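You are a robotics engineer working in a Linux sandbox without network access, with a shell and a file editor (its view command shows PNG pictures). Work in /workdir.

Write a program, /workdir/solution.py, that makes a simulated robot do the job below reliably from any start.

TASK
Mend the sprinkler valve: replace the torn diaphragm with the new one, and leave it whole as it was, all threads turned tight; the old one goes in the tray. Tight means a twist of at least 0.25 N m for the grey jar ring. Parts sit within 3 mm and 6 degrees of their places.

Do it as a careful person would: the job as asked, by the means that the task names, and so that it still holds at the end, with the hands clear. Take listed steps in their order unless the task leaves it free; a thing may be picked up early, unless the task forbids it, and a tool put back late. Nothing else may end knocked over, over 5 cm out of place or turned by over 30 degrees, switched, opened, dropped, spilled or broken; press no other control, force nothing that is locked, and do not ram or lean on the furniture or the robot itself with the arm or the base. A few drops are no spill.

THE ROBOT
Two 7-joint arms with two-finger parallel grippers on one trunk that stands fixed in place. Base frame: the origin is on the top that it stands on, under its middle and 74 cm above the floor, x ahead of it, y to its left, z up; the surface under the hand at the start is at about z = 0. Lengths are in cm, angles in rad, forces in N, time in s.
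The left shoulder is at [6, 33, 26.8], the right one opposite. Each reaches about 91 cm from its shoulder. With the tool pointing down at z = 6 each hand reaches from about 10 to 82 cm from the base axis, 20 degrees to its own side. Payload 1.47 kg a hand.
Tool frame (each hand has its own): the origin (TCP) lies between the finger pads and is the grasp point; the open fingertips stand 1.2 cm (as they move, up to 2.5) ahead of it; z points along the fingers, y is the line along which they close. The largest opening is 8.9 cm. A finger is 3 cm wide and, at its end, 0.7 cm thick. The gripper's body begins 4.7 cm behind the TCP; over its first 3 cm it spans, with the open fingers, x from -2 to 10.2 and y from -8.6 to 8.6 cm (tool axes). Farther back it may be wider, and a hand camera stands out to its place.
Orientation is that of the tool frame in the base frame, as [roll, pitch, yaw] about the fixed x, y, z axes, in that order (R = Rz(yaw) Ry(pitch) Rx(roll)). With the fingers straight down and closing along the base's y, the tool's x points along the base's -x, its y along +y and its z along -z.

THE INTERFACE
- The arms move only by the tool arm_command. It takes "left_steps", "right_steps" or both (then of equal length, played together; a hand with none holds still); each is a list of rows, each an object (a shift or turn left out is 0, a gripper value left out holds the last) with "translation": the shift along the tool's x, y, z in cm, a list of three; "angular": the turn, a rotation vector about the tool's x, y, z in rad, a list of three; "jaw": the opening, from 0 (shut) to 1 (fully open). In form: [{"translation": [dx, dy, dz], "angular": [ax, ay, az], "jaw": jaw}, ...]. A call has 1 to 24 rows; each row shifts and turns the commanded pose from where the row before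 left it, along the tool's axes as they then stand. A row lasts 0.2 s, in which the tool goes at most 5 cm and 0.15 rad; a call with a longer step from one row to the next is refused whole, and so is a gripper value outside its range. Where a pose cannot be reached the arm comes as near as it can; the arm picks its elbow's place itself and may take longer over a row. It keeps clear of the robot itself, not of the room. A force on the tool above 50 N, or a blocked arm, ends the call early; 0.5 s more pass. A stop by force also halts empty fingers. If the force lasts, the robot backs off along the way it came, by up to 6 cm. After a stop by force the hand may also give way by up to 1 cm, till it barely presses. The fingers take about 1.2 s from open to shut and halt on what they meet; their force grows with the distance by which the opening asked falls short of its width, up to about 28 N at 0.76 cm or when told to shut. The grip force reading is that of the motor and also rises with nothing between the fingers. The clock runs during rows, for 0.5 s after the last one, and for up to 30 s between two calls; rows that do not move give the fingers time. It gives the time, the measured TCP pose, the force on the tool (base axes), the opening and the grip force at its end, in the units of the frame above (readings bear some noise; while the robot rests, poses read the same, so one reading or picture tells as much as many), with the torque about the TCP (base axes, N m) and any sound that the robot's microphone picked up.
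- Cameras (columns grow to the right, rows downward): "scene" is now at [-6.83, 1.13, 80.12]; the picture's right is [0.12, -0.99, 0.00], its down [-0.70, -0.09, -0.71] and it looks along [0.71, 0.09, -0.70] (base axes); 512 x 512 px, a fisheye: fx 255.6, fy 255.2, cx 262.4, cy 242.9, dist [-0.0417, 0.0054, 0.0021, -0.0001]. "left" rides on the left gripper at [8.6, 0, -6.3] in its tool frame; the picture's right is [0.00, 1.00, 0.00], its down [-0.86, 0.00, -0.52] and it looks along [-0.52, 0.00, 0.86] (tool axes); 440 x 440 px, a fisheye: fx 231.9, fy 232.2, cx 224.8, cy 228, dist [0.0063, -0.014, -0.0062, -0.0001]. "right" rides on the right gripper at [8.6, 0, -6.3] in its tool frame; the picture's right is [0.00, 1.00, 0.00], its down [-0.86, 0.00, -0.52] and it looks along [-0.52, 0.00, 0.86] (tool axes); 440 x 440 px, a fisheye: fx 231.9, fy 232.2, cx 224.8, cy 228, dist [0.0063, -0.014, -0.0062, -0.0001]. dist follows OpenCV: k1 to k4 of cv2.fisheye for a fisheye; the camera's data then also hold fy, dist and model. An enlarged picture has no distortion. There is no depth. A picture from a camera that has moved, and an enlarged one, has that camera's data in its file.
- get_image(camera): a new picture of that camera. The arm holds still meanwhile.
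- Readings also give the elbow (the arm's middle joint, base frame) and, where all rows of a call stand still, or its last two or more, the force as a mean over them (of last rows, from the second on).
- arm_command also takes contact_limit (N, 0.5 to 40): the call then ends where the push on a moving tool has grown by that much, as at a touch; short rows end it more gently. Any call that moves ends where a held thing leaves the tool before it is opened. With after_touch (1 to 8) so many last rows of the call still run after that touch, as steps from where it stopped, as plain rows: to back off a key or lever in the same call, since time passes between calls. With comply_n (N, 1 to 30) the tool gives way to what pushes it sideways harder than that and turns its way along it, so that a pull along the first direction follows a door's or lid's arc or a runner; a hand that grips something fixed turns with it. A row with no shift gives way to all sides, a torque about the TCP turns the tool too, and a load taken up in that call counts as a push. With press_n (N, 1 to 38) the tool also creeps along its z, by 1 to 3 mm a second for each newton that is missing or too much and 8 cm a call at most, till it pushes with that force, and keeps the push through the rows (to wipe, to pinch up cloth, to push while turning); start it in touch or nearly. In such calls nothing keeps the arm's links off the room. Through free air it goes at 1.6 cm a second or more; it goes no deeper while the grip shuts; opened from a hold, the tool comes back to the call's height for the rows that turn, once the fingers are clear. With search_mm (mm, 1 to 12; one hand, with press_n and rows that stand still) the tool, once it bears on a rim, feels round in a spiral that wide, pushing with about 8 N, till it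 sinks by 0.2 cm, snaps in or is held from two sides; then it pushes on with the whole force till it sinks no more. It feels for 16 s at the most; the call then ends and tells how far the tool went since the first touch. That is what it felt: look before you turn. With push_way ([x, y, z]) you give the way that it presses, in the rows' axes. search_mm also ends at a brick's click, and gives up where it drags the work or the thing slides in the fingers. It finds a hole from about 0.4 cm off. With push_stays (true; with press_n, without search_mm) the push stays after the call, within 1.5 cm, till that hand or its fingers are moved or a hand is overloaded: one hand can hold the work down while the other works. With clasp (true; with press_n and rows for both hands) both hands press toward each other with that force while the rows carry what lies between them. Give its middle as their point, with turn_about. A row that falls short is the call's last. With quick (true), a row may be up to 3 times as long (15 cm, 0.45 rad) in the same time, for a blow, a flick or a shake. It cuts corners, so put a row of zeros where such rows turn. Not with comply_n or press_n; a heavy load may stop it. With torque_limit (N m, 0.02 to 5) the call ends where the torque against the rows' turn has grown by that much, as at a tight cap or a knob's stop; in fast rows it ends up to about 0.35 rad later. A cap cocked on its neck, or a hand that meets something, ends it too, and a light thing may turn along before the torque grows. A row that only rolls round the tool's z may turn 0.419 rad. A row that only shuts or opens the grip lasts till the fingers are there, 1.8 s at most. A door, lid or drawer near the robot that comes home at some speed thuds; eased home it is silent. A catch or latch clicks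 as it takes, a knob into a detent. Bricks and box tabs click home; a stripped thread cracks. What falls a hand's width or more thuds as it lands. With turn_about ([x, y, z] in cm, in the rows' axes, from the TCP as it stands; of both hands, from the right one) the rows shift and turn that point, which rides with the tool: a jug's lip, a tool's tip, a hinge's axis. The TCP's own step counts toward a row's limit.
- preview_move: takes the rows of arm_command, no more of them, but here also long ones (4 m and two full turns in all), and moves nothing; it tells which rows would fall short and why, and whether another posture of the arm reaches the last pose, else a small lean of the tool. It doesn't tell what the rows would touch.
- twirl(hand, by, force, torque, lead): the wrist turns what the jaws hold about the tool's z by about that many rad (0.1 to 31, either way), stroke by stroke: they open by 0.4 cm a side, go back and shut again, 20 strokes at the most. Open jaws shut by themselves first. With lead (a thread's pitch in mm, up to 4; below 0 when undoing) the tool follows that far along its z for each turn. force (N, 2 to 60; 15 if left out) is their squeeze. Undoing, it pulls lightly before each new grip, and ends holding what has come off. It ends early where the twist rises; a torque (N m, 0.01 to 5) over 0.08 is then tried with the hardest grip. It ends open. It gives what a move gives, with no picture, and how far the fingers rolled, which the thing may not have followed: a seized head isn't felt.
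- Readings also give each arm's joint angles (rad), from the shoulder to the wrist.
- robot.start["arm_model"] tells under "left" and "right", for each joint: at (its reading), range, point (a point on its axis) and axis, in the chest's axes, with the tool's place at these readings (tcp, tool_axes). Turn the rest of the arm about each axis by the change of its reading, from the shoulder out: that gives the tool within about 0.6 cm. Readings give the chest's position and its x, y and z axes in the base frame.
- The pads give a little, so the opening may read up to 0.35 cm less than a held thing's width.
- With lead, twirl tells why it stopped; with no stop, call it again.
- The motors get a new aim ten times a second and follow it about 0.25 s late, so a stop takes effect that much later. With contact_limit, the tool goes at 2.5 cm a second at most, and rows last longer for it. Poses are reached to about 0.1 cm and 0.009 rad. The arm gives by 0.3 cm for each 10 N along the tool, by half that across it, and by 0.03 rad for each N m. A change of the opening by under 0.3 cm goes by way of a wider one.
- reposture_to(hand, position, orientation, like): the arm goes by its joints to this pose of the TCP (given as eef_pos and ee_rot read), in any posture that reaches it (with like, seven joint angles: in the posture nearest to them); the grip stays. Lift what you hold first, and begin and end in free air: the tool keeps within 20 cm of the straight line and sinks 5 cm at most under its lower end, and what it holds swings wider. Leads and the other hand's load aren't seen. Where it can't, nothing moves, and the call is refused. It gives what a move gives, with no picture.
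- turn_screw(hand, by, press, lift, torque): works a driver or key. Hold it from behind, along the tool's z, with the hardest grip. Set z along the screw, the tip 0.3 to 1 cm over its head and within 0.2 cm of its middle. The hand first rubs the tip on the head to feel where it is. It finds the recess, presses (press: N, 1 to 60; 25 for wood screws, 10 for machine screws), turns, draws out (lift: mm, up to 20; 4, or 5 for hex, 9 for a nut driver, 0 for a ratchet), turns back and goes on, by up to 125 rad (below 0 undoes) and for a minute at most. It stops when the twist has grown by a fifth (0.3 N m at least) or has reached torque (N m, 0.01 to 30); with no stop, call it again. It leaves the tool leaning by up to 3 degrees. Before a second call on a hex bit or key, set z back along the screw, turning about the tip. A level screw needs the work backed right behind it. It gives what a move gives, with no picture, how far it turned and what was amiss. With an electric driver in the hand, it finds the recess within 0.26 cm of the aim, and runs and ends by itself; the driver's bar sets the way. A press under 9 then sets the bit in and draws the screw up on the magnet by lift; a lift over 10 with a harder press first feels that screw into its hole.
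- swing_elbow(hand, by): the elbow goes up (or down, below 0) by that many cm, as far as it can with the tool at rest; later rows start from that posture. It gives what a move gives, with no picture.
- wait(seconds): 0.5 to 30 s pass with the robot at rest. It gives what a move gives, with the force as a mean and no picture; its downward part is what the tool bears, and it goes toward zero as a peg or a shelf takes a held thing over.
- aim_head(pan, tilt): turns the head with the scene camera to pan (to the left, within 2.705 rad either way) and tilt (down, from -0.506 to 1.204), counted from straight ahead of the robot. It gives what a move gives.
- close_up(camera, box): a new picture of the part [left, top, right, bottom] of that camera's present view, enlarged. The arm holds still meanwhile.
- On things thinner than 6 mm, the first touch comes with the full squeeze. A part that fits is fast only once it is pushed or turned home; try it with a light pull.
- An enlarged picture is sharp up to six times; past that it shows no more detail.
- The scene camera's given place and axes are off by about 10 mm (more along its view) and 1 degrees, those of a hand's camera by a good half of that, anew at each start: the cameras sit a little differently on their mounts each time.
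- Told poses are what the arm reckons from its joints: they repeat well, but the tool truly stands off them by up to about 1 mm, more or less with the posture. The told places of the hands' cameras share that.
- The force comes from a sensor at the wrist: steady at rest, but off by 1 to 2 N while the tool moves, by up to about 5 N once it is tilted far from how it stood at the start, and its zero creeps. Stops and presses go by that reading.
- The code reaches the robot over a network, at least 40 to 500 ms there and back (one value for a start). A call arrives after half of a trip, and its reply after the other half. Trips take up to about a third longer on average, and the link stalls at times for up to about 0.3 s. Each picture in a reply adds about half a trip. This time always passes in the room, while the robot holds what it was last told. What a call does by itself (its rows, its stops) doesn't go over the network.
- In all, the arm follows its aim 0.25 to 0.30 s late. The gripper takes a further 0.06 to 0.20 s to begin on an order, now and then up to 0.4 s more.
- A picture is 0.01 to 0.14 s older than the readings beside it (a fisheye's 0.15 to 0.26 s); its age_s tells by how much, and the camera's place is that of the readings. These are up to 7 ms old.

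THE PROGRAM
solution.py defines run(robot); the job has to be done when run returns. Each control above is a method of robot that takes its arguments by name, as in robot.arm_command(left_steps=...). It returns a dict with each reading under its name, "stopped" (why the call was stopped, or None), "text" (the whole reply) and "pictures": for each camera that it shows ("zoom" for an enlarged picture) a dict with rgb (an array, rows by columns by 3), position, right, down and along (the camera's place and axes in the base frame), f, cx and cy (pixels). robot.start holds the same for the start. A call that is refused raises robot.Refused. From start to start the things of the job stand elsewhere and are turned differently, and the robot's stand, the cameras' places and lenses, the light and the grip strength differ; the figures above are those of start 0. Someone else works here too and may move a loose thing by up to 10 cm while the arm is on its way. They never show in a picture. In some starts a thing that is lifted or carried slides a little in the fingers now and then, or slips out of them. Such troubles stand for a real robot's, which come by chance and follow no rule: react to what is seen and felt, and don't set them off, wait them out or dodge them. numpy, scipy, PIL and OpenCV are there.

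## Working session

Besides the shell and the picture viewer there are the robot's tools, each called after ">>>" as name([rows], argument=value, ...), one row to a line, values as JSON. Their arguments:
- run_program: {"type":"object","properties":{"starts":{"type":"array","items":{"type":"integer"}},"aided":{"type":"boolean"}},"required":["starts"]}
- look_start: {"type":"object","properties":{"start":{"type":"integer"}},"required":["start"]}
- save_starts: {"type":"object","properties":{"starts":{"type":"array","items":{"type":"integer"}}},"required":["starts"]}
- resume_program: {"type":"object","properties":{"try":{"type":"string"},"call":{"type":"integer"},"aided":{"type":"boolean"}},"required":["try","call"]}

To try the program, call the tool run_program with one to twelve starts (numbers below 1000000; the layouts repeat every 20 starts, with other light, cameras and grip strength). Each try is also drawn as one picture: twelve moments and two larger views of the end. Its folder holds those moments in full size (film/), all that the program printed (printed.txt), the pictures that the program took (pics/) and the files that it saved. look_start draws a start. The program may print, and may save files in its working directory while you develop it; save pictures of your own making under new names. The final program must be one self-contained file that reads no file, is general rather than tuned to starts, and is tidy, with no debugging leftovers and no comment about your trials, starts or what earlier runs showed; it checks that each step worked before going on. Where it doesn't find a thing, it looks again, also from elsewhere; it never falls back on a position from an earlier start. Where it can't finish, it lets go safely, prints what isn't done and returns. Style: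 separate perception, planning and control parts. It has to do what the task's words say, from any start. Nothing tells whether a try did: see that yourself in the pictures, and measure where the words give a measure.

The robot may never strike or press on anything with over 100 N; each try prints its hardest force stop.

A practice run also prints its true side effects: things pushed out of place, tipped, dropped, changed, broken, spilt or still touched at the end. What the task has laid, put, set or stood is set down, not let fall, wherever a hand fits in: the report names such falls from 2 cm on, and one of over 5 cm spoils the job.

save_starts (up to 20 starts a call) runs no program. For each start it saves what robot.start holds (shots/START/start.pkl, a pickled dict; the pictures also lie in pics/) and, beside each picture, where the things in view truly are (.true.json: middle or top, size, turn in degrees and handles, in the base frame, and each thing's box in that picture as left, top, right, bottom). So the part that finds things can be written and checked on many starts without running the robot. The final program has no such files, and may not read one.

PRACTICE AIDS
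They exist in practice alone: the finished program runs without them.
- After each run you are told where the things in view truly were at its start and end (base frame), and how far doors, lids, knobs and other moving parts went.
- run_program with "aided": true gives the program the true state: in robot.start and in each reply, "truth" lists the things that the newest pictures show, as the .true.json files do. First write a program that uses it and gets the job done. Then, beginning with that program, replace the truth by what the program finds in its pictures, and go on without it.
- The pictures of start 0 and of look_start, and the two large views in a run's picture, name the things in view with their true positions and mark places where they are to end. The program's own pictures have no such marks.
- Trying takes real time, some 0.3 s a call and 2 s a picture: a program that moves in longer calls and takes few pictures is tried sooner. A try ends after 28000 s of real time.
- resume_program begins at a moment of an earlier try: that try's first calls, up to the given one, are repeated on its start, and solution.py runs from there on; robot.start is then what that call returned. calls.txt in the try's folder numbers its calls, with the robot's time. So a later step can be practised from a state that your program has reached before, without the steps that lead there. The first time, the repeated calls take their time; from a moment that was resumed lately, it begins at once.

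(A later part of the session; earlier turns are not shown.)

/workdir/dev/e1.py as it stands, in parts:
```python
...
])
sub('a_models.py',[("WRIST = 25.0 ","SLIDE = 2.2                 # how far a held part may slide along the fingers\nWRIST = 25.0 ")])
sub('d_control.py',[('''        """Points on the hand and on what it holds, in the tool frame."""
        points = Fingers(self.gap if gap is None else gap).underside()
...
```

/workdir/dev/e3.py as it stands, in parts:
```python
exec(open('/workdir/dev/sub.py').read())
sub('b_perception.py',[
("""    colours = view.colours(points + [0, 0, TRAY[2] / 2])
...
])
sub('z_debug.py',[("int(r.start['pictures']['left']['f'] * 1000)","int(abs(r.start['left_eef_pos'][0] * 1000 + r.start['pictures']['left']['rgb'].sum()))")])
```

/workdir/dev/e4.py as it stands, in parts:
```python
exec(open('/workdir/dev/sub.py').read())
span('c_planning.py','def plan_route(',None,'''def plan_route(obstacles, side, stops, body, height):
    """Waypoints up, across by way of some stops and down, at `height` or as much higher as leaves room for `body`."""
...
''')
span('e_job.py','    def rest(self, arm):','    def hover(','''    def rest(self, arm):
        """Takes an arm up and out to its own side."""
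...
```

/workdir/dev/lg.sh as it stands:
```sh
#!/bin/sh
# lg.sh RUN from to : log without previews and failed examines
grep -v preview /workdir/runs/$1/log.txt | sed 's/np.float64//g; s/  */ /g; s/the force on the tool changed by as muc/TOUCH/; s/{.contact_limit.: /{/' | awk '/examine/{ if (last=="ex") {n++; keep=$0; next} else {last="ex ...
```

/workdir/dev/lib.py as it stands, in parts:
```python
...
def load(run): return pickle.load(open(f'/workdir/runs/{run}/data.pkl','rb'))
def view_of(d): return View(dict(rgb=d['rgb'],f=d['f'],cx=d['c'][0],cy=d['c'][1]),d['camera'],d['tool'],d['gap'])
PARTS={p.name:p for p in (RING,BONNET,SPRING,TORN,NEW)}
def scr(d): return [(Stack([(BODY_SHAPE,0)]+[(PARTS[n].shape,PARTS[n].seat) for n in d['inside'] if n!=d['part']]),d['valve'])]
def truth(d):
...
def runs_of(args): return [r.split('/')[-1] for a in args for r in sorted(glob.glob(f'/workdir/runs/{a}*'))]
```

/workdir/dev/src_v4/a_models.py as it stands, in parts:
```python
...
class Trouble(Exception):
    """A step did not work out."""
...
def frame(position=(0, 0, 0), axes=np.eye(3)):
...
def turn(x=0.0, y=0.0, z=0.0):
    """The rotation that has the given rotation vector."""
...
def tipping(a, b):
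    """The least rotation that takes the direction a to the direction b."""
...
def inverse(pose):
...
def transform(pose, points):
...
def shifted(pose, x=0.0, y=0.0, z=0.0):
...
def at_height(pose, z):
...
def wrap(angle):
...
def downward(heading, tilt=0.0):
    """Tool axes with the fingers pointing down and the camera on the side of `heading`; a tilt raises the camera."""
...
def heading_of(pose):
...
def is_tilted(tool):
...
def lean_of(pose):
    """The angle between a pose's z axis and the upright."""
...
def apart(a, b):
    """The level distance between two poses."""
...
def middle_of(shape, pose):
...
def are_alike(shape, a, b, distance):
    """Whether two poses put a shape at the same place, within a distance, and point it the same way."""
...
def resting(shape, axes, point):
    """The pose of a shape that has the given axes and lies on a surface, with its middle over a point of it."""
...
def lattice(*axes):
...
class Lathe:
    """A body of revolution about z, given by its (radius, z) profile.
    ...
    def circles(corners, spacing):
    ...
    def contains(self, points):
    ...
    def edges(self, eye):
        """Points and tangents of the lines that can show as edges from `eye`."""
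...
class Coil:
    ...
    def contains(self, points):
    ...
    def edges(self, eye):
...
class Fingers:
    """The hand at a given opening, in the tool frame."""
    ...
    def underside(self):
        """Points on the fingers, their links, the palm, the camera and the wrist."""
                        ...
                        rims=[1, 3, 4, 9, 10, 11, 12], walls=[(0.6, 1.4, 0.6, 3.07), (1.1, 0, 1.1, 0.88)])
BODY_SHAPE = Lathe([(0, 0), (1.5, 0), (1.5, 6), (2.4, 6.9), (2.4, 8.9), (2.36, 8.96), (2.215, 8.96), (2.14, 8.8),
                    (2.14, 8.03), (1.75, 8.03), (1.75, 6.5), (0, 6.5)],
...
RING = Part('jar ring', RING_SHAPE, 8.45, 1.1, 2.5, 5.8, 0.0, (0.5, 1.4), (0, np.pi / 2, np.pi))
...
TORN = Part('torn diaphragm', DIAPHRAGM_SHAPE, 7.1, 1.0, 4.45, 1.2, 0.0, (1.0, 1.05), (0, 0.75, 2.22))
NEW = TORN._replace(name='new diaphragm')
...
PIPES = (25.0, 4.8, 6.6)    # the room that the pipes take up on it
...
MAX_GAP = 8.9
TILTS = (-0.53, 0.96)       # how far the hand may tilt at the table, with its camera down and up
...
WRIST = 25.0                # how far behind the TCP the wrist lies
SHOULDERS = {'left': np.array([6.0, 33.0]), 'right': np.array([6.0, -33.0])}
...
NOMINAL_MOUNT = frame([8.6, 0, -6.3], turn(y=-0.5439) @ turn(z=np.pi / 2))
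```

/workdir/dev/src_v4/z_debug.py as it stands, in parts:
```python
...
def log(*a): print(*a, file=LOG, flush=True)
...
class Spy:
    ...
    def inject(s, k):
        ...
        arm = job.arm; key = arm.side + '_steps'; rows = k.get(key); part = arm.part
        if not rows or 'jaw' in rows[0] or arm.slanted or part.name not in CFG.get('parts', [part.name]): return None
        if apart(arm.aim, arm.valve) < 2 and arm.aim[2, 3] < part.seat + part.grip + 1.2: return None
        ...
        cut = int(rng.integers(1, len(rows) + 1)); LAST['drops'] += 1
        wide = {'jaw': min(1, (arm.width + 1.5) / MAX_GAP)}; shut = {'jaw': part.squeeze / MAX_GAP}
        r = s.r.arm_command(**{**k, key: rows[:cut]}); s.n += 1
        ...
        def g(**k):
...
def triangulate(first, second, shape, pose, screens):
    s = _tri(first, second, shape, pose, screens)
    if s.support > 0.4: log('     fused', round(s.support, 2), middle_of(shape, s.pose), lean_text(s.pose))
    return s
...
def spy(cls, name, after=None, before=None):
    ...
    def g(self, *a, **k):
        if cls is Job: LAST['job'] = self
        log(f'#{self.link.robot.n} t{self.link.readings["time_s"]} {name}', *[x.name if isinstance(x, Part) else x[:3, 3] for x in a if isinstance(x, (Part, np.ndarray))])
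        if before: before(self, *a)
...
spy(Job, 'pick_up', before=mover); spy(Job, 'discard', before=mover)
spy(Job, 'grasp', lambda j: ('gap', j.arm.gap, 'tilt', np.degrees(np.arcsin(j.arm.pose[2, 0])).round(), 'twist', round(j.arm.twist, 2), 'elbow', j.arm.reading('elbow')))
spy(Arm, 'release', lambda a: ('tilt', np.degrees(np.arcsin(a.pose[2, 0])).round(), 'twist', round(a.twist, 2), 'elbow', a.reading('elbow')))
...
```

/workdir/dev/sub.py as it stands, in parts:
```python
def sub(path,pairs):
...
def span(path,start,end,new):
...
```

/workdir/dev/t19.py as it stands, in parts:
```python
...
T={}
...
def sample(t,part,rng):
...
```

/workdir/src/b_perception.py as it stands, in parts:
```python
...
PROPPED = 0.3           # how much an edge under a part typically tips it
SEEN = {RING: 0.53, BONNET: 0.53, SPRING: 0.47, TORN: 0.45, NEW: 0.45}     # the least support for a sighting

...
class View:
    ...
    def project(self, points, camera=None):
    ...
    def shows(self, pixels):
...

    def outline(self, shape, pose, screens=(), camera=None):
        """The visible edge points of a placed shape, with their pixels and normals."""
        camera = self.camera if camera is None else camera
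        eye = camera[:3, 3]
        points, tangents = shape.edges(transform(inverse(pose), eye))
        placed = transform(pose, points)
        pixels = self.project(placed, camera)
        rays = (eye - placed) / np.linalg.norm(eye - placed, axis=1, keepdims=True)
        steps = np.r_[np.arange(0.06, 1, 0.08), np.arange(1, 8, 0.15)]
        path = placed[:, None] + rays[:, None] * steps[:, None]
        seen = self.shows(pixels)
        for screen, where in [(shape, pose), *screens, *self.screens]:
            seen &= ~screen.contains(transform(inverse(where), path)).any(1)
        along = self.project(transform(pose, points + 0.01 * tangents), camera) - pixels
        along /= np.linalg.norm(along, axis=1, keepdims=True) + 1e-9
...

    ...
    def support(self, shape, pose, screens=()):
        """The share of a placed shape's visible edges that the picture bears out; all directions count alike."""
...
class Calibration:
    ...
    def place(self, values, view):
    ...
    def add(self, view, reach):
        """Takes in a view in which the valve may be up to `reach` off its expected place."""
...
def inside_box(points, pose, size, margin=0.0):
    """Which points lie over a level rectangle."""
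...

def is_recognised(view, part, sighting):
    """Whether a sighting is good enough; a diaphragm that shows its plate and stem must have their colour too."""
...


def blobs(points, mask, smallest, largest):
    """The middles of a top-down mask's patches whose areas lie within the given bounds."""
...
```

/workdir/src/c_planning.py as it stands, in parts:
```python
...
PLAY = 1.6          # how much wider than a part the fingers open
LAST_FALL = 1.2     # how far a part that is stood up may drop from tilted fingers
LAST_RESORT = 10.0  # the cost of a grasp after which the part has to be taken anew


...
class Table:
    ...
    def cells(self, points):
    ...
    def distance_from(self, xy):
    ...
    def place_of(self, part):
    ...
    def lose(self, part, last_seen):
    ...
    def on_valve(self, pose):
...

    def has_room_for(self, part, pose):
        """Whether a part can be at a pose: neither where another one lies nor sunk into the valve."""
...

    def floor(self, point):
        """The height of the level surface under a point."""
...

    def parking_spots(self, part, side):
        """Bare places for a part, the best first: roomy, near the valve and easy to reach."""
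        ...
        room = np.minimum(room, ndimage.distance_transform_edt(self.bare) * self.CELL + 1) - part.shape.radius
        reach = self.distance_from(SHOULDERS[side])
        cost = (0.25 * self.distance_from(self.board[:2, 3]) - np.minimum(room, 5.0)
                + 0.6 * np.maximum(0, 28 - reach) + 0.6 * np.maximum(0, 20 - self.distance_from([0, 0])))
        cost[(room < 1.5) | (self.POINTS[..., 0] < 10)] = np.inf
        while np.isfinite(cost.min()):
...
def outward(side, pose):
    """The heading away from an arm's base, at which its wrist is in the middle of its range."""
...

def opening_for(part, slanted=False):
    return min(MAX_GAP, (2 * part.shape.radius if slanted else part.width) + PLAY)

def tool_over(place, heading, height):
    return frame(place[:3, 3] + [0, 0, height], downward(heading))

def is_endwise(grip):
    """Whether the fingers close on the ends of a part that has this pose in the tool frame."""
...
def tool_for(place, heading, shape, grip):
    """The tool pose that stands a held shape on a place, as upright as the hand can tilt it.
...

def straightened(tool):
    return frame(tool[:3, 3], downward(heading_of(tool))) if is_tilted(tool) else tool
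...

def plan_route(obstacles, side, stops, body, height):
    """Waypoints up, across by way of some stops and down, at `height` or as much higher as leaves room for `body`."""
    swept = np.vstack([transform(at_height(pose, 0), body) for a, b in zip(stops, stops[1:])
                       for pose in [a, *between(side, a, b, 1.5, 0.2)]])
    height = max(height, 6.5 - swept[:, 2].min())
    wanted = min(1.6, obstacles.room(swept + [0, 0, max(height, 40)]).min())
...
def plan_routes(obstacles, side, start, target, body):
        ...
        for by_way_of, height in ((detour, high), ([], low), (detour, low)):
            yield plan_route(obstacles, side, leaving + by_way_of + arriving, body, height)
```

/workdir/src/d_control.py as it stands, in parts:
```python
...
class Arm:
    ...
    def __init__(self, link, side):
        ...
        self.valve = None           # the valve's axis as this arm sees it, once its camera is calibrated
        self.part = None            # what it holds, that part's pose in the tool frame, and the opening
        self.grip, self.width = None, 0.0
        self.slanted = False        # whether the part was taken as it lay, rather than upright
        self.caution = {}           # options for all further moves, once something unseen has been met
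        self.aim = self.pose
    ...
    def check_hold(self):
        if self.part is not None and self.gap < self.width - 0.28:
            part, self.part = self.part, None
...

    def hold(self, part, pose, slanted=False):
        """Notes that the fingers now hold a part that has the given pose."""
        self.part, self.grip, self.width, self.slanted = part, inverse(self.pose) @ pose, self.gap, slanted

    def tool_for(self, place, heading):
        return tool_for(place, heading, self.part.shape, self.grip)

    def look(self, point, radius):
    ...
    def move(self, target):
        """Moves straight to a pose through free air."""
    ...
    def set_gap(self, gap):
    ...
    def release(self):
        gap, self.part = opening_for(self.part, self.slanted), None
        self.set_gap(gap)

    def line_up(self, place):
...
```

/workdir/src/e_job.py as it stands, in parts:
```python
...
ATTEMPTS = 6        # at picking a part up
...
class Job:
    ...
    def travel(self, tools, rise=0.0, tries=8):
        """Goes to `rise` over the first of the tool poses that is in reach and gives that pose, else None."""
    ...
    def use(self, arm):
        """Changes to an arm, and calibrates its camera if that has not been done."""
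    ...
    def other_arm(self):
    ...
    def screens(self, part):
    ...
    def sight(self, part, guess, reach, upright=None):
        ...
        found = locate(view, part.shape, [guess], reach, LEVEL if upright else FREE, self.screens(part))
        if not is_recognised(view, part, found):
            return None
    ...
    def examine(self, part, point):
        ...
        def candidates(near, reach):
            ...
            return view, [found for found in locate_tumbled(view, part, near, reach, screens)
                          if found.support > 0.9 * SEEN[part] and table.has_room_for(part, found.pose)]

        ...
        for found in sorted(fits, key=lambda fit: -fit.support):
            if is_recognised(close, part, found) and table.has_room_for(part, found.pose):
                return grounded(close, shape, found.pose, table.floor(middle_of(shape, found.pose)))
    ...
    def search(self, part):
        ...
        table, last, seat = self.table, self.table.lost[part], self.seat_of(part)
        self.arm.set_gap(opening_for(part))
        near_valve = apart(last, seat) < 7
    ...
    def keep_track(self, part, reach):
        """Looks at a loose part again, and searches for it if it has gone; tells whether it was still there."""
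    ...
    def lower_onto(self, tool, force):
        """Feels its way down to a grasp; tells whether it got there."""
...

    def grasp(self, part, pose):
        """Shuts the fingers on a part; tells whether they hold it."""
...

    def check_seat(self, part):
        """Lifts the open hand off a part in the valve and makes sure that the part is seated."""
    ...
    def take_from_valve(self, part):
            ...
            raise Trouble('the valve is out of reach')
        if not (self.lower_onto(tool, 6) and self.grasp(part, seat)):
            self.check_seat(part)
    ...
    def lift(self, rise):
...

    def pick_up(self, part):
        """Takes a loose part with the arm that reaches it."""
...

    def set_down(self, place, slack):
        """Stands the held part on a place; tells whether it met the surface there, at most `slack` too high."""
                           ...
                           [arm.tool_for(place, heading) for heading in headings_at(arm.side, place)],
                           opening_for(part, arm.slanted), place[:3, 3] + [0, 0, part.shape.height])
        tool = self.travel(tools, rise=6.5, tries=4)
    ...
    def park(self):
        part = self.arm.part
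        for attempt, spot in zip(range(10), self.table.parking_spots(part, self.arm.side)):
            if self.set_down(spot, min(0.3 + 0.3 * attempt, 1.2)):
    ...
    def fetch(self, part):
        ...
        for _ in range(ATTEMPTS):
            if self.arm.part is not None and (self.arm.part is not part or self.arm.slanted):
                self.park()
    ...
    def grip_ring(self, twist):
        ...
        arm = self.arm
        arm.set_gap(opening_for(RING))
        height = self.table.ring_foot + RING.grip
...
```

```bash
cd /workdir && sh dev/lg.sh 031_start2 1 4000 150 | grep -B4 "pick_up torn" | grep -v "^--\|more\|!!" | cut -c1-150 | head -44
```

```text
 #201 examine [32.27 22.71 7.1 ] [0.27 0.26 0.3 0.25 0.35 0.19 0.28 0.32] [32.83 23.94 9.34] lean 22 yaw -66 
 fused 0.43 [27.53 16.65 9.23] lean 59 yaw 70
 fused 0.46 [33.24 24.19 8.1 ] lean 120 yaw 49
#201 t348.1 discard
#201 t348.1 pick_up torn diaphragm
 #543 examine [26.6 10.27 1.6 ] [0.25 0.34 0.43 0.29 0.43 0.24 0.41 0.46] [27.09 13.66 5.19] lean 157 yaw -75 
 fused 0.49 [27.3 12.55 2.22] lean 148 yaw -17
 fused 0.42 [26.6 12.14 2.13] lean 127 yaw -135
#543 t934.2 discard
#543 t934.2 pick_up torn diaphragm
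 fused 0.43 [27.29 16.68 7.65] lean 127 yaw 121
 fused 0.44 [27.51 16.35 8.57] lean 21 yaw 110
 fused 0.41 [28.04 15.58 9.06] lean 65 yaw -38
 fused 0.52 [28.13 15.5 8.54] lean 142 yaw 144
#608 t1052.4 pick_up torn diaphragm
 fused 0.48 [27.21 16.33 7.45] lean 21 yaw 109
 fused 0.46 [27.2 16.32 7.45] lean 21 yaw 107
 fused 0.4 [27.45 15.82 7.98] lean 67 yaw 106
 fused 0.58 [27.42 15.77 6.18] lean 151 yaw -79
#674 t1162.0 pick_up torn diaphragm
 fused 0.45 [27.69 17.11 9.4 ] lean 21 yaw 68
 fused 0.46 [27.34 15.68 7.68] lean 60 yaw 70
 fused 0.5 [27.41 16.21 7.87] lean 138 yaw -102
 fused 0.56 [27.34 16.03 7.54] lean 138 yaw -104
#730 t1263.2 pick_up torn diaphragm
 fused 0.42 [28.68 15.58 9.16] lean 33 yaw -30
 fused 0.46 [28.25 15.75 9.19] lean 62 yaw -17
 fused 0.41 [26.82 16.32 7.55] lean 113 yaw 172
 fused 0.53 [27.1 16.62 7.3 ] lean 145 yaw 137
#777 t1349.1 pick_up torn diaphragm
 #817 examine [27.09 20.26 1.6 ] [0.36 0.39 0.44 0. 0. 0.19 0.5 0.41] [27.61 22.21 2.76] lean 113 yaw 88 
 fused 0.45 [27.35 21.09 3.93] lean 119 yaw 112
#817 t1420.5 discard
#817 t1420.5 pick_up torn diaphragm
 fused 0.46 [27.62 15.96 7.45] lean 37 yaw -23
 fused 0.43 [27.24 15.97 7.15] lean 63 yaw -1
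 fused 0.46 [27.07 16.3 7.96] lean 113 yaw 172
 fused 0.55 [26.78 16.33 7.05] lean 139 yaw 149
#864 t1497.5 pick_up torn diaphragm
 #893 examine [30.91 13.83 1.6 ] [0.38 0.55 0.48 0.45 0.48 0.39 0.38 0.48] [27.8 13.49 4.66] lean 46 yaw 52 
 fused 0.52 [27.81 12.53 3.38] lean 130 yaw -41
 fused 0.49 [27.33 12.79 3.81] lean 138 yaw -119
#893 t1546.5 discard
#893 t1546.5 pick_up torn diaphragm
```

```bash
cd /workdir && cat > /tmp/p3.py <<'E'
exec(open('/workdir/dev/sub.py').read())
sub('b_perception.py',[
('''        points, tangents = shape.edges(transform(inverse(pose), eye))
        placed = transform(pose, points)
        pixels = self.project(placed, camera)
        rays = (eye - placed) / np.linalg.norm(eye - placed, axis=1, keepdims=True)
        steps = np.r_[np.arange(0.06, 1, 0.08), np.arange(1, 8, 0.15)]
        path = placed[:, None] + rays[:, None] * steps[:, None]
        seen = self.shows(pixels)
        for screen, where in [(shape, pose), *screens, *self.screens]:
            seen &= ~screen.contains(transform(inverse(where), path)).any(1)
''','''        points, tangents = shape.edges(transform(inverse(pose), eye))
        placed = transform(pose, points)
        pixels = self.project(placed, camera)
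        seen = self.shows(pixels) & self.in_sight(placed, [(shape, pose), *screens], eye)
'''),
('''        eye = camera[:3, 3]
        points, tangents''','''        eye = camera[:3, 3]
        points, tangents'''),
('''    def outline(self''','''    def in_sight(self, points, screens, eye):
        """Which points are hidden neither by the fingers nor by any of some placed shapes close to them."""
        rays = (eye - points) / np.linalg.norm(eye - points, axis=1, keepdims=True)
        steps = np.r_[np.arange(0.06, 1, 0.08), np.arange(1, 8, 0.15)]
        path = points[:, None] + rays[:, None] * steps[:, None]
        return ~np.any([screen.contains(transform(inverse(where), path)).any(1)
                        for screen, where in [*screens, *self.screens]], axis=0)

    def outline(self'''),
("""SEEN = {RING""","""SURE = 0.62             # the support that makes up for a diaphragm's colour not being in sight
SEEN = {RING"""),
])
span('b_perception.py','def is_recognised','def blobs','''def is_recognised(views, part, sighting, screens, sure=0.0):
    """Whether a sighting is good enough; a diaphragm's plate and stem must have their colour too.

    Where those are hidden, it takes a support of `sure`.
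    """
    if sighting.support < SEEN[part] or part not in (NEW, TORN):
        return sighting.support >= SEEN[part]
    points = transform(sighting.pose, COLOURED)
    hues = []
    for view in views:
        pixels = view.project(points)
        seen = view.shows(pixels) & view.in_sight(points, [(part.shape, sighting.pose), *screens], view.camera[:3, 3])
        red, _, blue = cv2.remap(view.rgb, pixels[None].astype(np.float32), None, cv2.INTER_LINEAR)[0].T + 6.0
        hues += list((blue / red if part is NEW else red / blue)[seen])
    return np.percentile(hues, 70) > 1.3 if len(hues) >= 12 else sighting.support >= sure


''')
sub('a_models.py',[
('''BODY_SHAPE = ''','''COLOURED = Lathe.circles(np.array([[1.0, 1.4], [0.6, 2.2], [0.6, 2.8], [0.3, 3.2]]), 0.2)[0]    # its plate and stem
BODY_SHAPE = '''),
])
span('c_planning.py','    def has_room_for','    def floor','''    def allows(self, part, pose):
        """Whether a part can lie at a pose: not in the air, not sunk into anything, and not where another one is."""
        middle, hull = middle_of(part.shape, pose), transform(pose, part.shape.hull)
        lowest = PIPES[2] - 0.6 if inside_box(middle, self.board, PIPES, -0.9) else 0.0
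        if apart(frame(middle), self.board) < 3:
            lowest = part.seat
        highest = self.obstacles().heights[self.cells(hull)].max()
        return (lowest - 0.9 < hull[:, 2].min() < highest + 1.0
                and all(np.linalg.norm(middle_of(other.shape, at) - middle) > 1.5 for other, at in self.loose.items()))

''')
sub('c_planning.py',[
('''LAST_RESORT = 10.0  # the cost of a grasp after which the part has to be taken anew
''','''
# width: the opening that holds the part; kind: whether the part is taken UPRIGHT,
# SLANTED so that tilting the hand stands it up, or ANYHOW to get it out of a corner.
Grasp = namedtuple('Grasp', 'tool width kind cost', defaults=[0.0])
UPRIGHT, SLANTED, ANYHOW = range(3)
'''),
('''        reach = self.distance_from(SHOULDERS[side])
        cost = (0.25 * self.distance_from(self.board[:2, 3]) - np.minimum(room, 5.0)
                + 0.6 * np.maximum(0, 28 - reach) + 0.6 * np.maximum(0, 20 - self.distance_from([0, 0])))
''','''        cramped = sum(np.maximum(0, least - self.distance_from(xy))
                      for xy, least in ((SHOULDERS['left'], 28), (SHOULDERS['right'], 28), ([0, 0], 20)))
        cost = 0.25 * self.distance_from(self.board[:2, 3]) - np.minimum(room, 5.0) + 0.6 * cramped
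'''),
("def parking_spots(self, part, side):","def parking_spots(self, part):"),
])
span('c_planning.py','def opening_for','def tool_over','''def opening_for(width):
    return min(MAX_GAP, width + PLAY)


''')
span('c_planning.py','def is_endwise','def straightened','''def tool_for(place, heading, shape, grip, tilt=None):
    """The tool pose that puts a held shape on a place: at a given tilt, else as upright as the hand can stand it.

    `grip` is the shape's pose in the tool frame.
    """
    axes = downward(heading, tilt or 0.0)
    if tilt is None:
        slant = np.arctan2(grip[0, 2], -grip[2, 2])
        axes = tipping(axes @ grip[:3, 2], turn(z=heading) @ turn(y=slant - np.clip(slant, *TILTS))[:, 2]) @ axes
    return resting(shape, axes @ grip[:3, :3], place[:3, 3]) @ inverse(grip)


def headings_at(side, place):
    return outward(side, place) + np.linspace(-2.5, 2.5, 21)


def tool_cost(obstacles, side, tool, gap, target):
    """Low where the hand has room, also to shut, and its camera sees the target point; infinite where it can't be."""
    hand = np.vstack([Fingers(gap).underside(), Fingers(max(0.0, gap - PLAY)).underside()])
    room = obstacles.room(transform(tool, hand)).min()
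    sight = obstacles.room(np.linspace(target, (tool @ NOMINAL_MOUNT)[:3, 3], 12)[2:]).min()
    twist = abs(wrap(heading_of(tool) - outward(side, tool)))
    cramped = is_tilted(tool) and np.hypot(*(transform(tool, [0, 0, -WRIST])[:2] - SHOULDERS[side])) < 24
    if room < 0.2 or twist > 2.6 or cramped:
        return np.inf
    return 0.1 * twist ** 2 + 0.1 * twist - min(room, 2.0) - 0.5 * min(sight, 1.5)


def ranked(choices, costs):
    return [choices[k] for k in np.argsort(costs, kind='stable') if np.isfinite(costs[k])]


def rank_tools(obstacles, side, tools, gap, target):
    """The usable tool poses, the best first."""
    return ranked(tools, [tool_cost(obstacles, side, tool, gap, target) for tool in tools])


def plain_grasps(side, part, pose):
    """Grasps in line with a part that stands about upright; the fingers close level."""
    for heading in headings_at(side, pose):
        axes = tipping([0, 0, 1], pose[:3, 2]) @ downward(heading)
        for aside in (0, -0.6, 0.6, -1.1, 1.1) if abs(axes[2, 1]) < 0.12 else ():
            tool = frame(transform(pose, [0, 0, part.grip]), axes) @ frame([aside, 0, 0])
            yield Grasp(tool, part.width, UPRIGHT, 2.5 * abs(aside))


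def slanted_grasps(part, pose):
    """Grasps that pinch a toppled part by its belt so that tilting the hand stands it up."""
    shape, lean = part.shape, lean_of(pose)
    yaws = np.arange(0, 2 * np.pi, 0.3) if lean > 3 else [np.arctan2(pose[1, 2], pose[0, 2])]
    z, x, depth = lattice(np.linspace(*part.belt, 6), np.linspace(-1.2, 1.2, 13),
                          np.arange(0.25, 1.2, 0.1)).reshape(-1, 3).T

    def room_below(part_lean, hand_tilt):
        height = resting(shape, turn(y=part_lean), np.zeros(3))[2, 3] + z * np.cos(part_lean)
        return height - depth * np.cos(hand_tilt) - x * np.sin(hand_tilt) - 1.5 * abs(np.sin(hand_tilt))

    for way, tilt in lattice([1, -1], np.linspace(*TILTS, 9)).reshape(-1, 2):
        slant = way * lean + tilt
        last_tilt = np.clip(slant, *TILTS)
        last_lean = abs(slant - last_tilt)
        fall = np.maximum(0, 0.2 - room_below(last_lean, last_tilt))
        hold = np.minimum(depth, 1.5 - np.abs(x))
        costs = 5 * max(0, last_lean - 0.1) + abs(tilt) + 0.3 * abs(last_tilt) + 0.5 * fall - 3 * np.minimum(hold, 0.6)
        costs[(room_below(lean, tilt) < 0.2) | (fall > LAST_FALL)] = np.inf
        k = costs.argmin()
        for yaw in yaws if np.isfinite(costs[k]) else []:
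            axes = downward(yaw + np.pi * (way < 0), tilt)
            pinch = [x[k], 0, Fingers(2 * shape.radius).tip - depth[k]]
            yield Grasp(frame(transform(pose, [0, 0, z[k]]) - axes @ pinch, axes), 2 * shape.radius, SLANTED, costs[k])


def rough_grasps(part, pose):
    """Grasps that pinch a part anywhere; best square to its axis, near its middle and deep between the fingers."""
    hull = transform(pose, part.shape.hull)
    yaw = np.arctan2(pose[1, 2], pose[0, 2])
    for skew, tilt, aside, share in lattice(np.arange(12) * np.pi / 6, np.linspace(*TILTS, 7), [-1.15, 0, 1.15],
                                            [0.2, 0.5, 0.8]).reshape(-1, 4):
        axes = downward(yaw + skew, tilt)
        ends = frame(transform(pose, [0, 0, share * part.shape.height]) - aside * axes[:, 0], axes)
        depth = min(0.6, (ends[2, 3] - 1.5 * abs(np.sin(tilt)) - hull[:, 2].min() - 0.2) / np.cos(tilt))
        x, y, z = transform(inverse(ends), hull).T
        y = y[(np.abs(x) < 1.7) & (z < depth + 0.2)]
        if depth > 0.2 and len(y) and np.ptp(y) + PLAY < MAX_GAP:
            tool = ends @ frame([0, (y.min() + y.max()) / 2, depth - Fingers(np.ptp(y)).tip])
            cost = 2 * abs(np.sin(2 * skew)) + abs(tilt) + 0.5 * abs(aside) + 2 * abs(share - 0.5) - 3 * depth
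            yield Grasp(tool, np.ptp(y), ANYHOW, cost)


def rank_grasps(table, side, part, pose):
    """The usable grasps of a loose part, the best first; rough ones only where no other has room."""
    obstacles, top = table.obstacles(without=part), transform(pose, [0, 0, part.shape.height])

    def usable(grasps):
        return ranked(grasps, [grasp.cost + tool_cost(obstacles, side, grasp.tool, opening_for(grasp.width), top)
                               for grasp in grasps])

    proper = usable(list(slanted_grasps(part, pose) if lean_of(pose) > 0.35 else plain_grasps(side, part, pose)))
    return proper if proper or table.on_valve(pose) else usable(list(rough_grasps(part, pose)))


''')
sub('c_planning.py',[
('''def plan_route(obstacles, side, stops, body, height):
    """Waypoints up, across by way of some stops and down, at `height` or as much higher as leaves room for `body`."""
''','''def plan_route(obstacles, side, stops, body, height, clearance=6.5):
    """Waypoints up, across by way of some stops and down, at `height` or as much higher as leaves room for `body`."""
'''),
("height = max(height, 6.5 - swept[:, 2].min())","height = max(height, clearance - swept[:, 2].min())"),
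('''            yield plan_route(obstacles, side, leaving + by_way_of + arriving, body, height)
''','''            yield plan_route(obstacles, side, leaving + by_way_of + arriving, body, height)
    if start[0, 3] < 18:
        open_table = np.array([30.0, 0.0]) - start[:2, 3]
        out = shifted(start, *8 * open_table / np.linalg.norm(open_table))
        way_out = plan_route(obstacles, side, [start, out], body, start[2, 3], clearance=1.5)[:2]
        yield way_out + plan_route(obstacles, side, [way_out[1], straightened(way_out[1]), *arriving], body, high)
'''),
])
sub('d_control.py',[
('''        self.part = None            # what it holds, that part's pose in the tool frame, and the opening
        self.grip, self.width = None, 0.0
        self.slanted = False        # whether the part was taken as it lay, rather than upright
''','''        self.part = None            # what it holds
        self.grip = None            # that part's pose in the tool frame
        self.grasp = None           # how it was taken
'''),
("self.gap < self.width - 0.28:","self.gap < self.grasp.width - 0.28:"),
("def hold(self, part, pose, slanted=False):","def hold(self, part, pose, kind=UPRIGHT):"),
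("self.part, self.grip, self.width, self.slanted = part, inverse(self.pose) @ pose, self.gap, slanted",
 "self.part, self.grip, self.grasp = part, inverse(self.pose) @ pose, Grasp(self.pose, self.gap, kind)"),
('''        return tool_for(place, heading, self.part.shape, self.grip)
''','''        tilt = np.arcsin(self.grasp.tool[2, 0]) if self.grasp.kind == ANYHOW else None
        return tool_for(place, heading, self.part.shape, self.grip, tilt)
'''),
('''        gap, self.part = opening_for(self.part, self.slanted), None
        self.set_gap(gap)
''','''        self.part = None
        self.set_gap(opening_for(self.grasp.width))
'''),
])
s=open('/workdir/src/e_job.py').read()
s=s.replace('opening_for(RING)','opening_for(RING.width)').replace('opening_for(part))','opening_for(part.width))')
open('/workdir/src/e_job.py','w').write(s)
sub('e_job.py',[
("if not is_recognised(view, part, found):","if not is_recognised([view], part, found, self.screens(part)):"),
("table.has_room_for(part, found.pose)]","table.allows(part, found.pose)]"),
("if is_recognised(close, part, found) and table.has_room_for(part, found.pose):","if is_recognised([far, close], part, found, screens, SURE) and table.allows(part, found.pose):"),
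("self.grasp(part, seat)):","self.take(part, seat, Grasp(tool, part.width, UPRIGHT))):"),
("opening_for(part, arm.slanted), place","opening_for(arm.grasp.width), place"),
("self.table.parking_spots(part, self.arm.side)","self.table.parking_spots(part)"),
("self.arm.part is not part or self.arm.slanted","self.arm.part is not part or self.arm.grasp.kind != UPRIGHT"),
])
span('e_job.py','    def grasp(self','    def check_seat','''    def take(self, part, pose, grasp):
        """Shuts the fingers on a part; tells whether they hold it.

        In a rough grasp the part may swing round, and so be held narrower than planned.
        """
        arm = self.arm
        arm.set_gap(max(part.squeeze, grasp.width - 0.7) if grasp.kind == SLANTED else part.squeeze)
        least = part.squeeze + 0.3 if grasp.kind == ANYHOW else grasp.width - 0.3
        if not least < arm.gap < grasp.width + 0.15:
            arm.set_gap(opening_for(grasp.width))
            return False
        seen = self.sight(part, pose, 0.5)
        arm.hold(part, pose if seen is None else seen, grasp.kind)
        return True

''')
span('e_job.py','    def pick_up(self','    def set_down','''    def reach_for(self, part, failed):
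        """Goes over the best grasp of a loose part that is in reach and gives it, else None.

        Headings like those that have `failed` come last.
        """
        arm = self.arm
        grasps = rank_grasps(self.table, arm.side, part, self.table.place_of(part))
        grasps.sort(key=lambda grasp: sum(abs(wrap(heading_of(grasp.tool) - heading)) < 0.6 for heading in failed))
        if not grasps:
            return None
        widths = [grasp.width for grasp in grasps]
        arm.set_gap(opening_for(min(widths)))
        tool = self.travel([grasp.tool for grasp in grasps], rise=6)
        chosen = next((grasp for grasp in grasps if grasp.tool is tool), None)
        if chosen is not None and chosen.width > min(widths):
            arm.set_gap(opening_for(chosen.width))
        return chosen

    def pick_up(self, part):
        """Takes a loose part with the arm that reaches it."""
        table, shape, failed, out_of_reach = self.table, part.shape, [], set()
        for _ in range(ATTEMPTS):
            arm, pose = self.arm, table.place_of(part)
            grasp = self.reach_for(part, failed)
            if grasp is None:
                out_of_reach.add(arm)
                if self.other_arm() in out_of_reach:
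                    break
                self.use(self.other_arm())
                continue
            if not self.keep_track(part, 2.0):
                failed.append(heading_of(grasp.tool))
                continue
            seen = table.place_of(part)
            if not are_alike(shape, seen, pose, 0.8):
                continue
            tool = shifted(grasp.tool, *(middle_of(shape, seen) - middle_of(shape, pose)))
            arm.move(at_height(tool, arm.aim[2, 3]))
            if self.lower_onto(tool, 5):
                pose = self.sight(part, seen, 1.0)
                if pose is None and grasp.kind != UPRIGHT:
                    pose = seen
                in_place = pose is not None and are_alike(shape, pose, seen, 0.4)
                if in_place and self.take(part, pose, grasp) and self.lift(1.5):
                    del table.loose[part]
                    return
            failed.append(heading_of(tool))
            arm.move(shifted(tool, z=6))
        table.lose(part, table.place_of(part))
        raise Trouble(f'the {part.name} could not be picked up')

''')
sub('z_debug.py',[("or arm.slanted or","or arm.grasp.kind or"),("arm.width + 1.5","arm.grasp.width + 1.5"),
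("spy(Job, 'grasp', lambda j: ('gap', j.arm.gap,","spy(Job, 'take', lambda j: ('kind', j.arm.part and j.arm.grasp.kind, 'gap', j.arm.gap,"),
("for x in a if isinstance(x, (Part, np.ndarray))])","for x in a if isinstance(x, (Part, np.ndarray))], *[f'width {x.width:.2f} kind {x.kind}' for x in a if isinstance(x, Grasp)])"),
("    if s.support > 0.4: log(","    if s.support > 0.5: log("),
])
E
python /tmp/p3.py && grep -n "has_toppled\|slanted\b\|opening_for" src/*.py | cut -c1-150
cat > dev/t20.py <<'E'
exec(open('/workdir/dev/t19.py').read().split("def pinches")[0])
def job(a):
    key,name,seed=a; t=T[key]; part=PARTS[name]; rng=np.random.default_rng(seed); ob,pose=sample(t,part,rng)
    t0=time.time(); g=rank_grasps(t,'left',part,pose); dt=time.time()-t0; g=g or rank_grasps(t,'right',part,pose)
    return name,len(g)>0,len(g)>0 and g[0].kind==ANYHOW,dt
if __name__=='__main__':
    A=[(k,n,s*100+i) for i,k in enumerate(T) for n in ('spring','bonnet','torn diaphragm') for s in range(8)]
    with Pool() as p: R=p.map(job,A)
    for n in ('spring','bonnet','torn diaphragm'): print(n,np.mean([r[1:] for r in R if r[0]==n],0),max(r[3] for r in R))
E
python dev/t20.py
```

```text
src/c_planning.py:198:def opening_for(width):
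src/c_planning.py:300:        return ranked(grasps, [grasp.cost + tool_cost(obstacles, side, grasp.tool, opening_for(grasp.width), top)
src/d_control.py:189:        self.set_gap(opening_for(self.grasp.width))
src/e_job.py:190:        self.arm.set_gap(opening_for(part.width))
src/e_job.py:248:            arm.set_gap(opening_for(grasp.width))
src/e_job.py:263:        arm.set_gap(opening_for(part.width))
src/e_job.py:300:        arm.set_gap(opening_for(min(widths)))
src/e_job.py:304:            arm.set_gap(opening_for(chosen.width))
src/e_job.py:345:                           opening_for(arm.grasp.width), place[:3, 3] + [0, 0, part.shape.height])
src/e_job.py:416:        arm.set_gap(opening_for(RING.width))
src/e_job.py:426:            arm.set_gap(opening_for(RING.width))
src/e_job.py:447:        self.arm.set_gap(opening_for(RING.width))
spring [0.914 0.342 0.112] 0.3823082447052002
bonnet [1.    0.349 0.14 ] 0.3823082447052002
torn diaphragm [0.987 0.408 0.151] 0.3823082447052002
```

```bash
cd /workdir && sed -i 's/least = part.squeeze + 0.3 if/least = part.squeeze + 0.2 if/' src/e_job.py && cat > dev/t21.py <<'E'
exec(open('/workdir/dev/lib.py').read())
def hue(view,part,pose,screens):
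    points=transform(pose,COLOURED); pixels=view.project(points)
    seen=view.shows(pixels)&view.in_sight(points,[(part.shape,pose),*screens],view.camera[:3,3])
    red,_,blue=cv2.remap(view.rgb,pixels[None].astype(np.float32),None,cv2.INTER_LINEAR)[0].T+6.0
    h=(blue/red if part is NEW else red/blue)[seen]
    return len(h),(np.percentile(h,70) if len(h) else 0)
def job(run):
    out=[]
    for d in load(run):
        if 'diaph' not in d['part'] or d['held']: continue
        t=truth(d); part=PARTS[d['part']]; v=view_of(d); s=v.support(part.shape,d['pose'],scr(d))
        if s<0.45: continue
        ok=bool(t) and np.linalg.norm(middle_of(part.shape,d['pose'])-t['centre'])<0.9 and abs(np.degrees(lean_of(d['pose']))-t['tilt'])<15
        out.append((ok,part is NEW,np.degrees(lean_of(d['pose'])),s,*hue(v,part,d['pose'],scr(d)),run,d['n']))
    return out
if __name__=='__main__':
    with Pool() as p: R=sum(p.map(job,runs_of(['028','029','030','031'])),[])
    for ok in (1,0):
      for new in (1,0):
        for lo,hi in ((0,70),(70,181)):
            r=np.array([x[2:6] for x in R if x[0]==ok and x[1]==new and lo<=x[2]<hi])
            if len(r)==0: continue
            vis=r[:,2]>=12
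            print('true' if ok else 'false','new' if new else 'torn',lo,len(r),'hidden',(~vis).sum(),'hue pct',np.percentile(r[vis,3],[0,2,10,50,90,100]).round(2) if vis.any() else '','supp hidden',np.sort(r[~vis,1]).round(2)[[0,-1]] if (~vis).any() else '')
    print([ (x[6],x[7],round(x[5],2),x[4]) for x in R if x[0] and x[4]>=12 and x[5]<1.4])
    print([ (x[6],x[7],round(x[5],2),x[4],int(x[2]),round(x[3],2)) for x in R if not x[0] and x[4]>=12 and x[5]>1.3][:30])
E
python dev/t21.py | sed 's/np.float64//g'
```

```text
true new 0 180 hidden 0 hue pct [1.89 2.02 2.22 2.84 3.17 3.79] supp hidden 
true torn 0 146 hidden 0 hue pct [1.66 1.85 1.94 2.22 2.41 2.54] supp hidden 
true torn 70 12 hidden 0 hue pct [2.03 2.03 2.04 2.16 2.22 2.24] supp hidden 
false torn 0 88 hidden 21 hue pct [0.36 0.8  0.92 1.05 1.44 1.75] supp hidden [0.48 0.63]
false torn 70 113 hidden 91 hue pct [0.8  0.85 0.92 1.3  1.67 2.2 ] supp hidden [0.45 0.8 ]
[]
[('028_start6', 220, (1.68), 21, 19, 0.58), ('028_start6', 251, (1.75), 22, 17, 0.48), ('028_start6', 266, (1.69), 17, 35, 0.46), ('031_start2', 190, (1.46), 84, 19, 0.53), ('031_start2', 260, (1.4), 13, 125, 0.45), ('031_start2', 401, (1.42), 17, 30, 0.54), ('031_start2', 561, (1.67), 28, 102, 0.54), ('031_start2', 691, (1.42), 28, 116, 0.56), ('031_start2', 765, (1.43), 27, 103, 0.71), ('031_start2', 1006, (1.47), 28, 120, 0.54), ('031_start2', 1107, (2.02), 33, 126, 0.48), ('031_start2', 1153, (1.53), 28, 110, 0.51), ('031_start2', 1319, (1.43), 12, 145, 0.46), ('031_start2', 1342, (2.2), 24, 142, 0.47), ('031_start2', 1459, (1.53), 19, 19, 0.5), ('031_start2', 1475, (1.67), 30, 102, 0.45), ('031_start2', 1517, (1.54), 17, 26, 0.53), ('031_start2', 1525, (1.47), 28, 71, 0.56), ('031_start2', 1687, (1.46), 28, 59, 0.5)]
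```

```bash
cd /workdir && cat > /tmp/p4.py <<'E'
exec(open('/workdir/dev/sub.py').read())
sub('b_perception.py',[
('''def is_recognised(views, part, sighting, screens, sure=0.0):
    """Whether a sighting is good enough; a diaphragm's plate and stem must have their colour too.

    Where those are hidden, it takes a support of `sure`.
    """
''','''def is_recognised(views, part, sighting, screens, expected=True):
    """Whether a sighting is good enough; a diaphragm's plate and stem must have their colour too.

    More is asked of one that was not `expected` there: a clearer colour, or very good edges where that is hidden.
    """
'''),
('''    return np.percentile(hues, 70) > 1.3 if len(hues) >= 12 else sighting.support >= sure
''','''    if len(hues) < 12:
        return expected or sighting.support > 0.62
    return np.percentile(hues, 70) > (1.3 if expected else 1.6)
'''),
("""SURE = 0.62             # the support that makes up for a diaphragm's colour not being in sight
""",""),
])
sub('e_job.py',[("screens, SURE)","screens, expected=False)")])
E
python /tmp/p4.py && sh dev/build.sh "p=0.06,drops=3,tilt=0.0,valve=0.5,seed=7,mover=0.2"
```

```text
1943 solution.py
```

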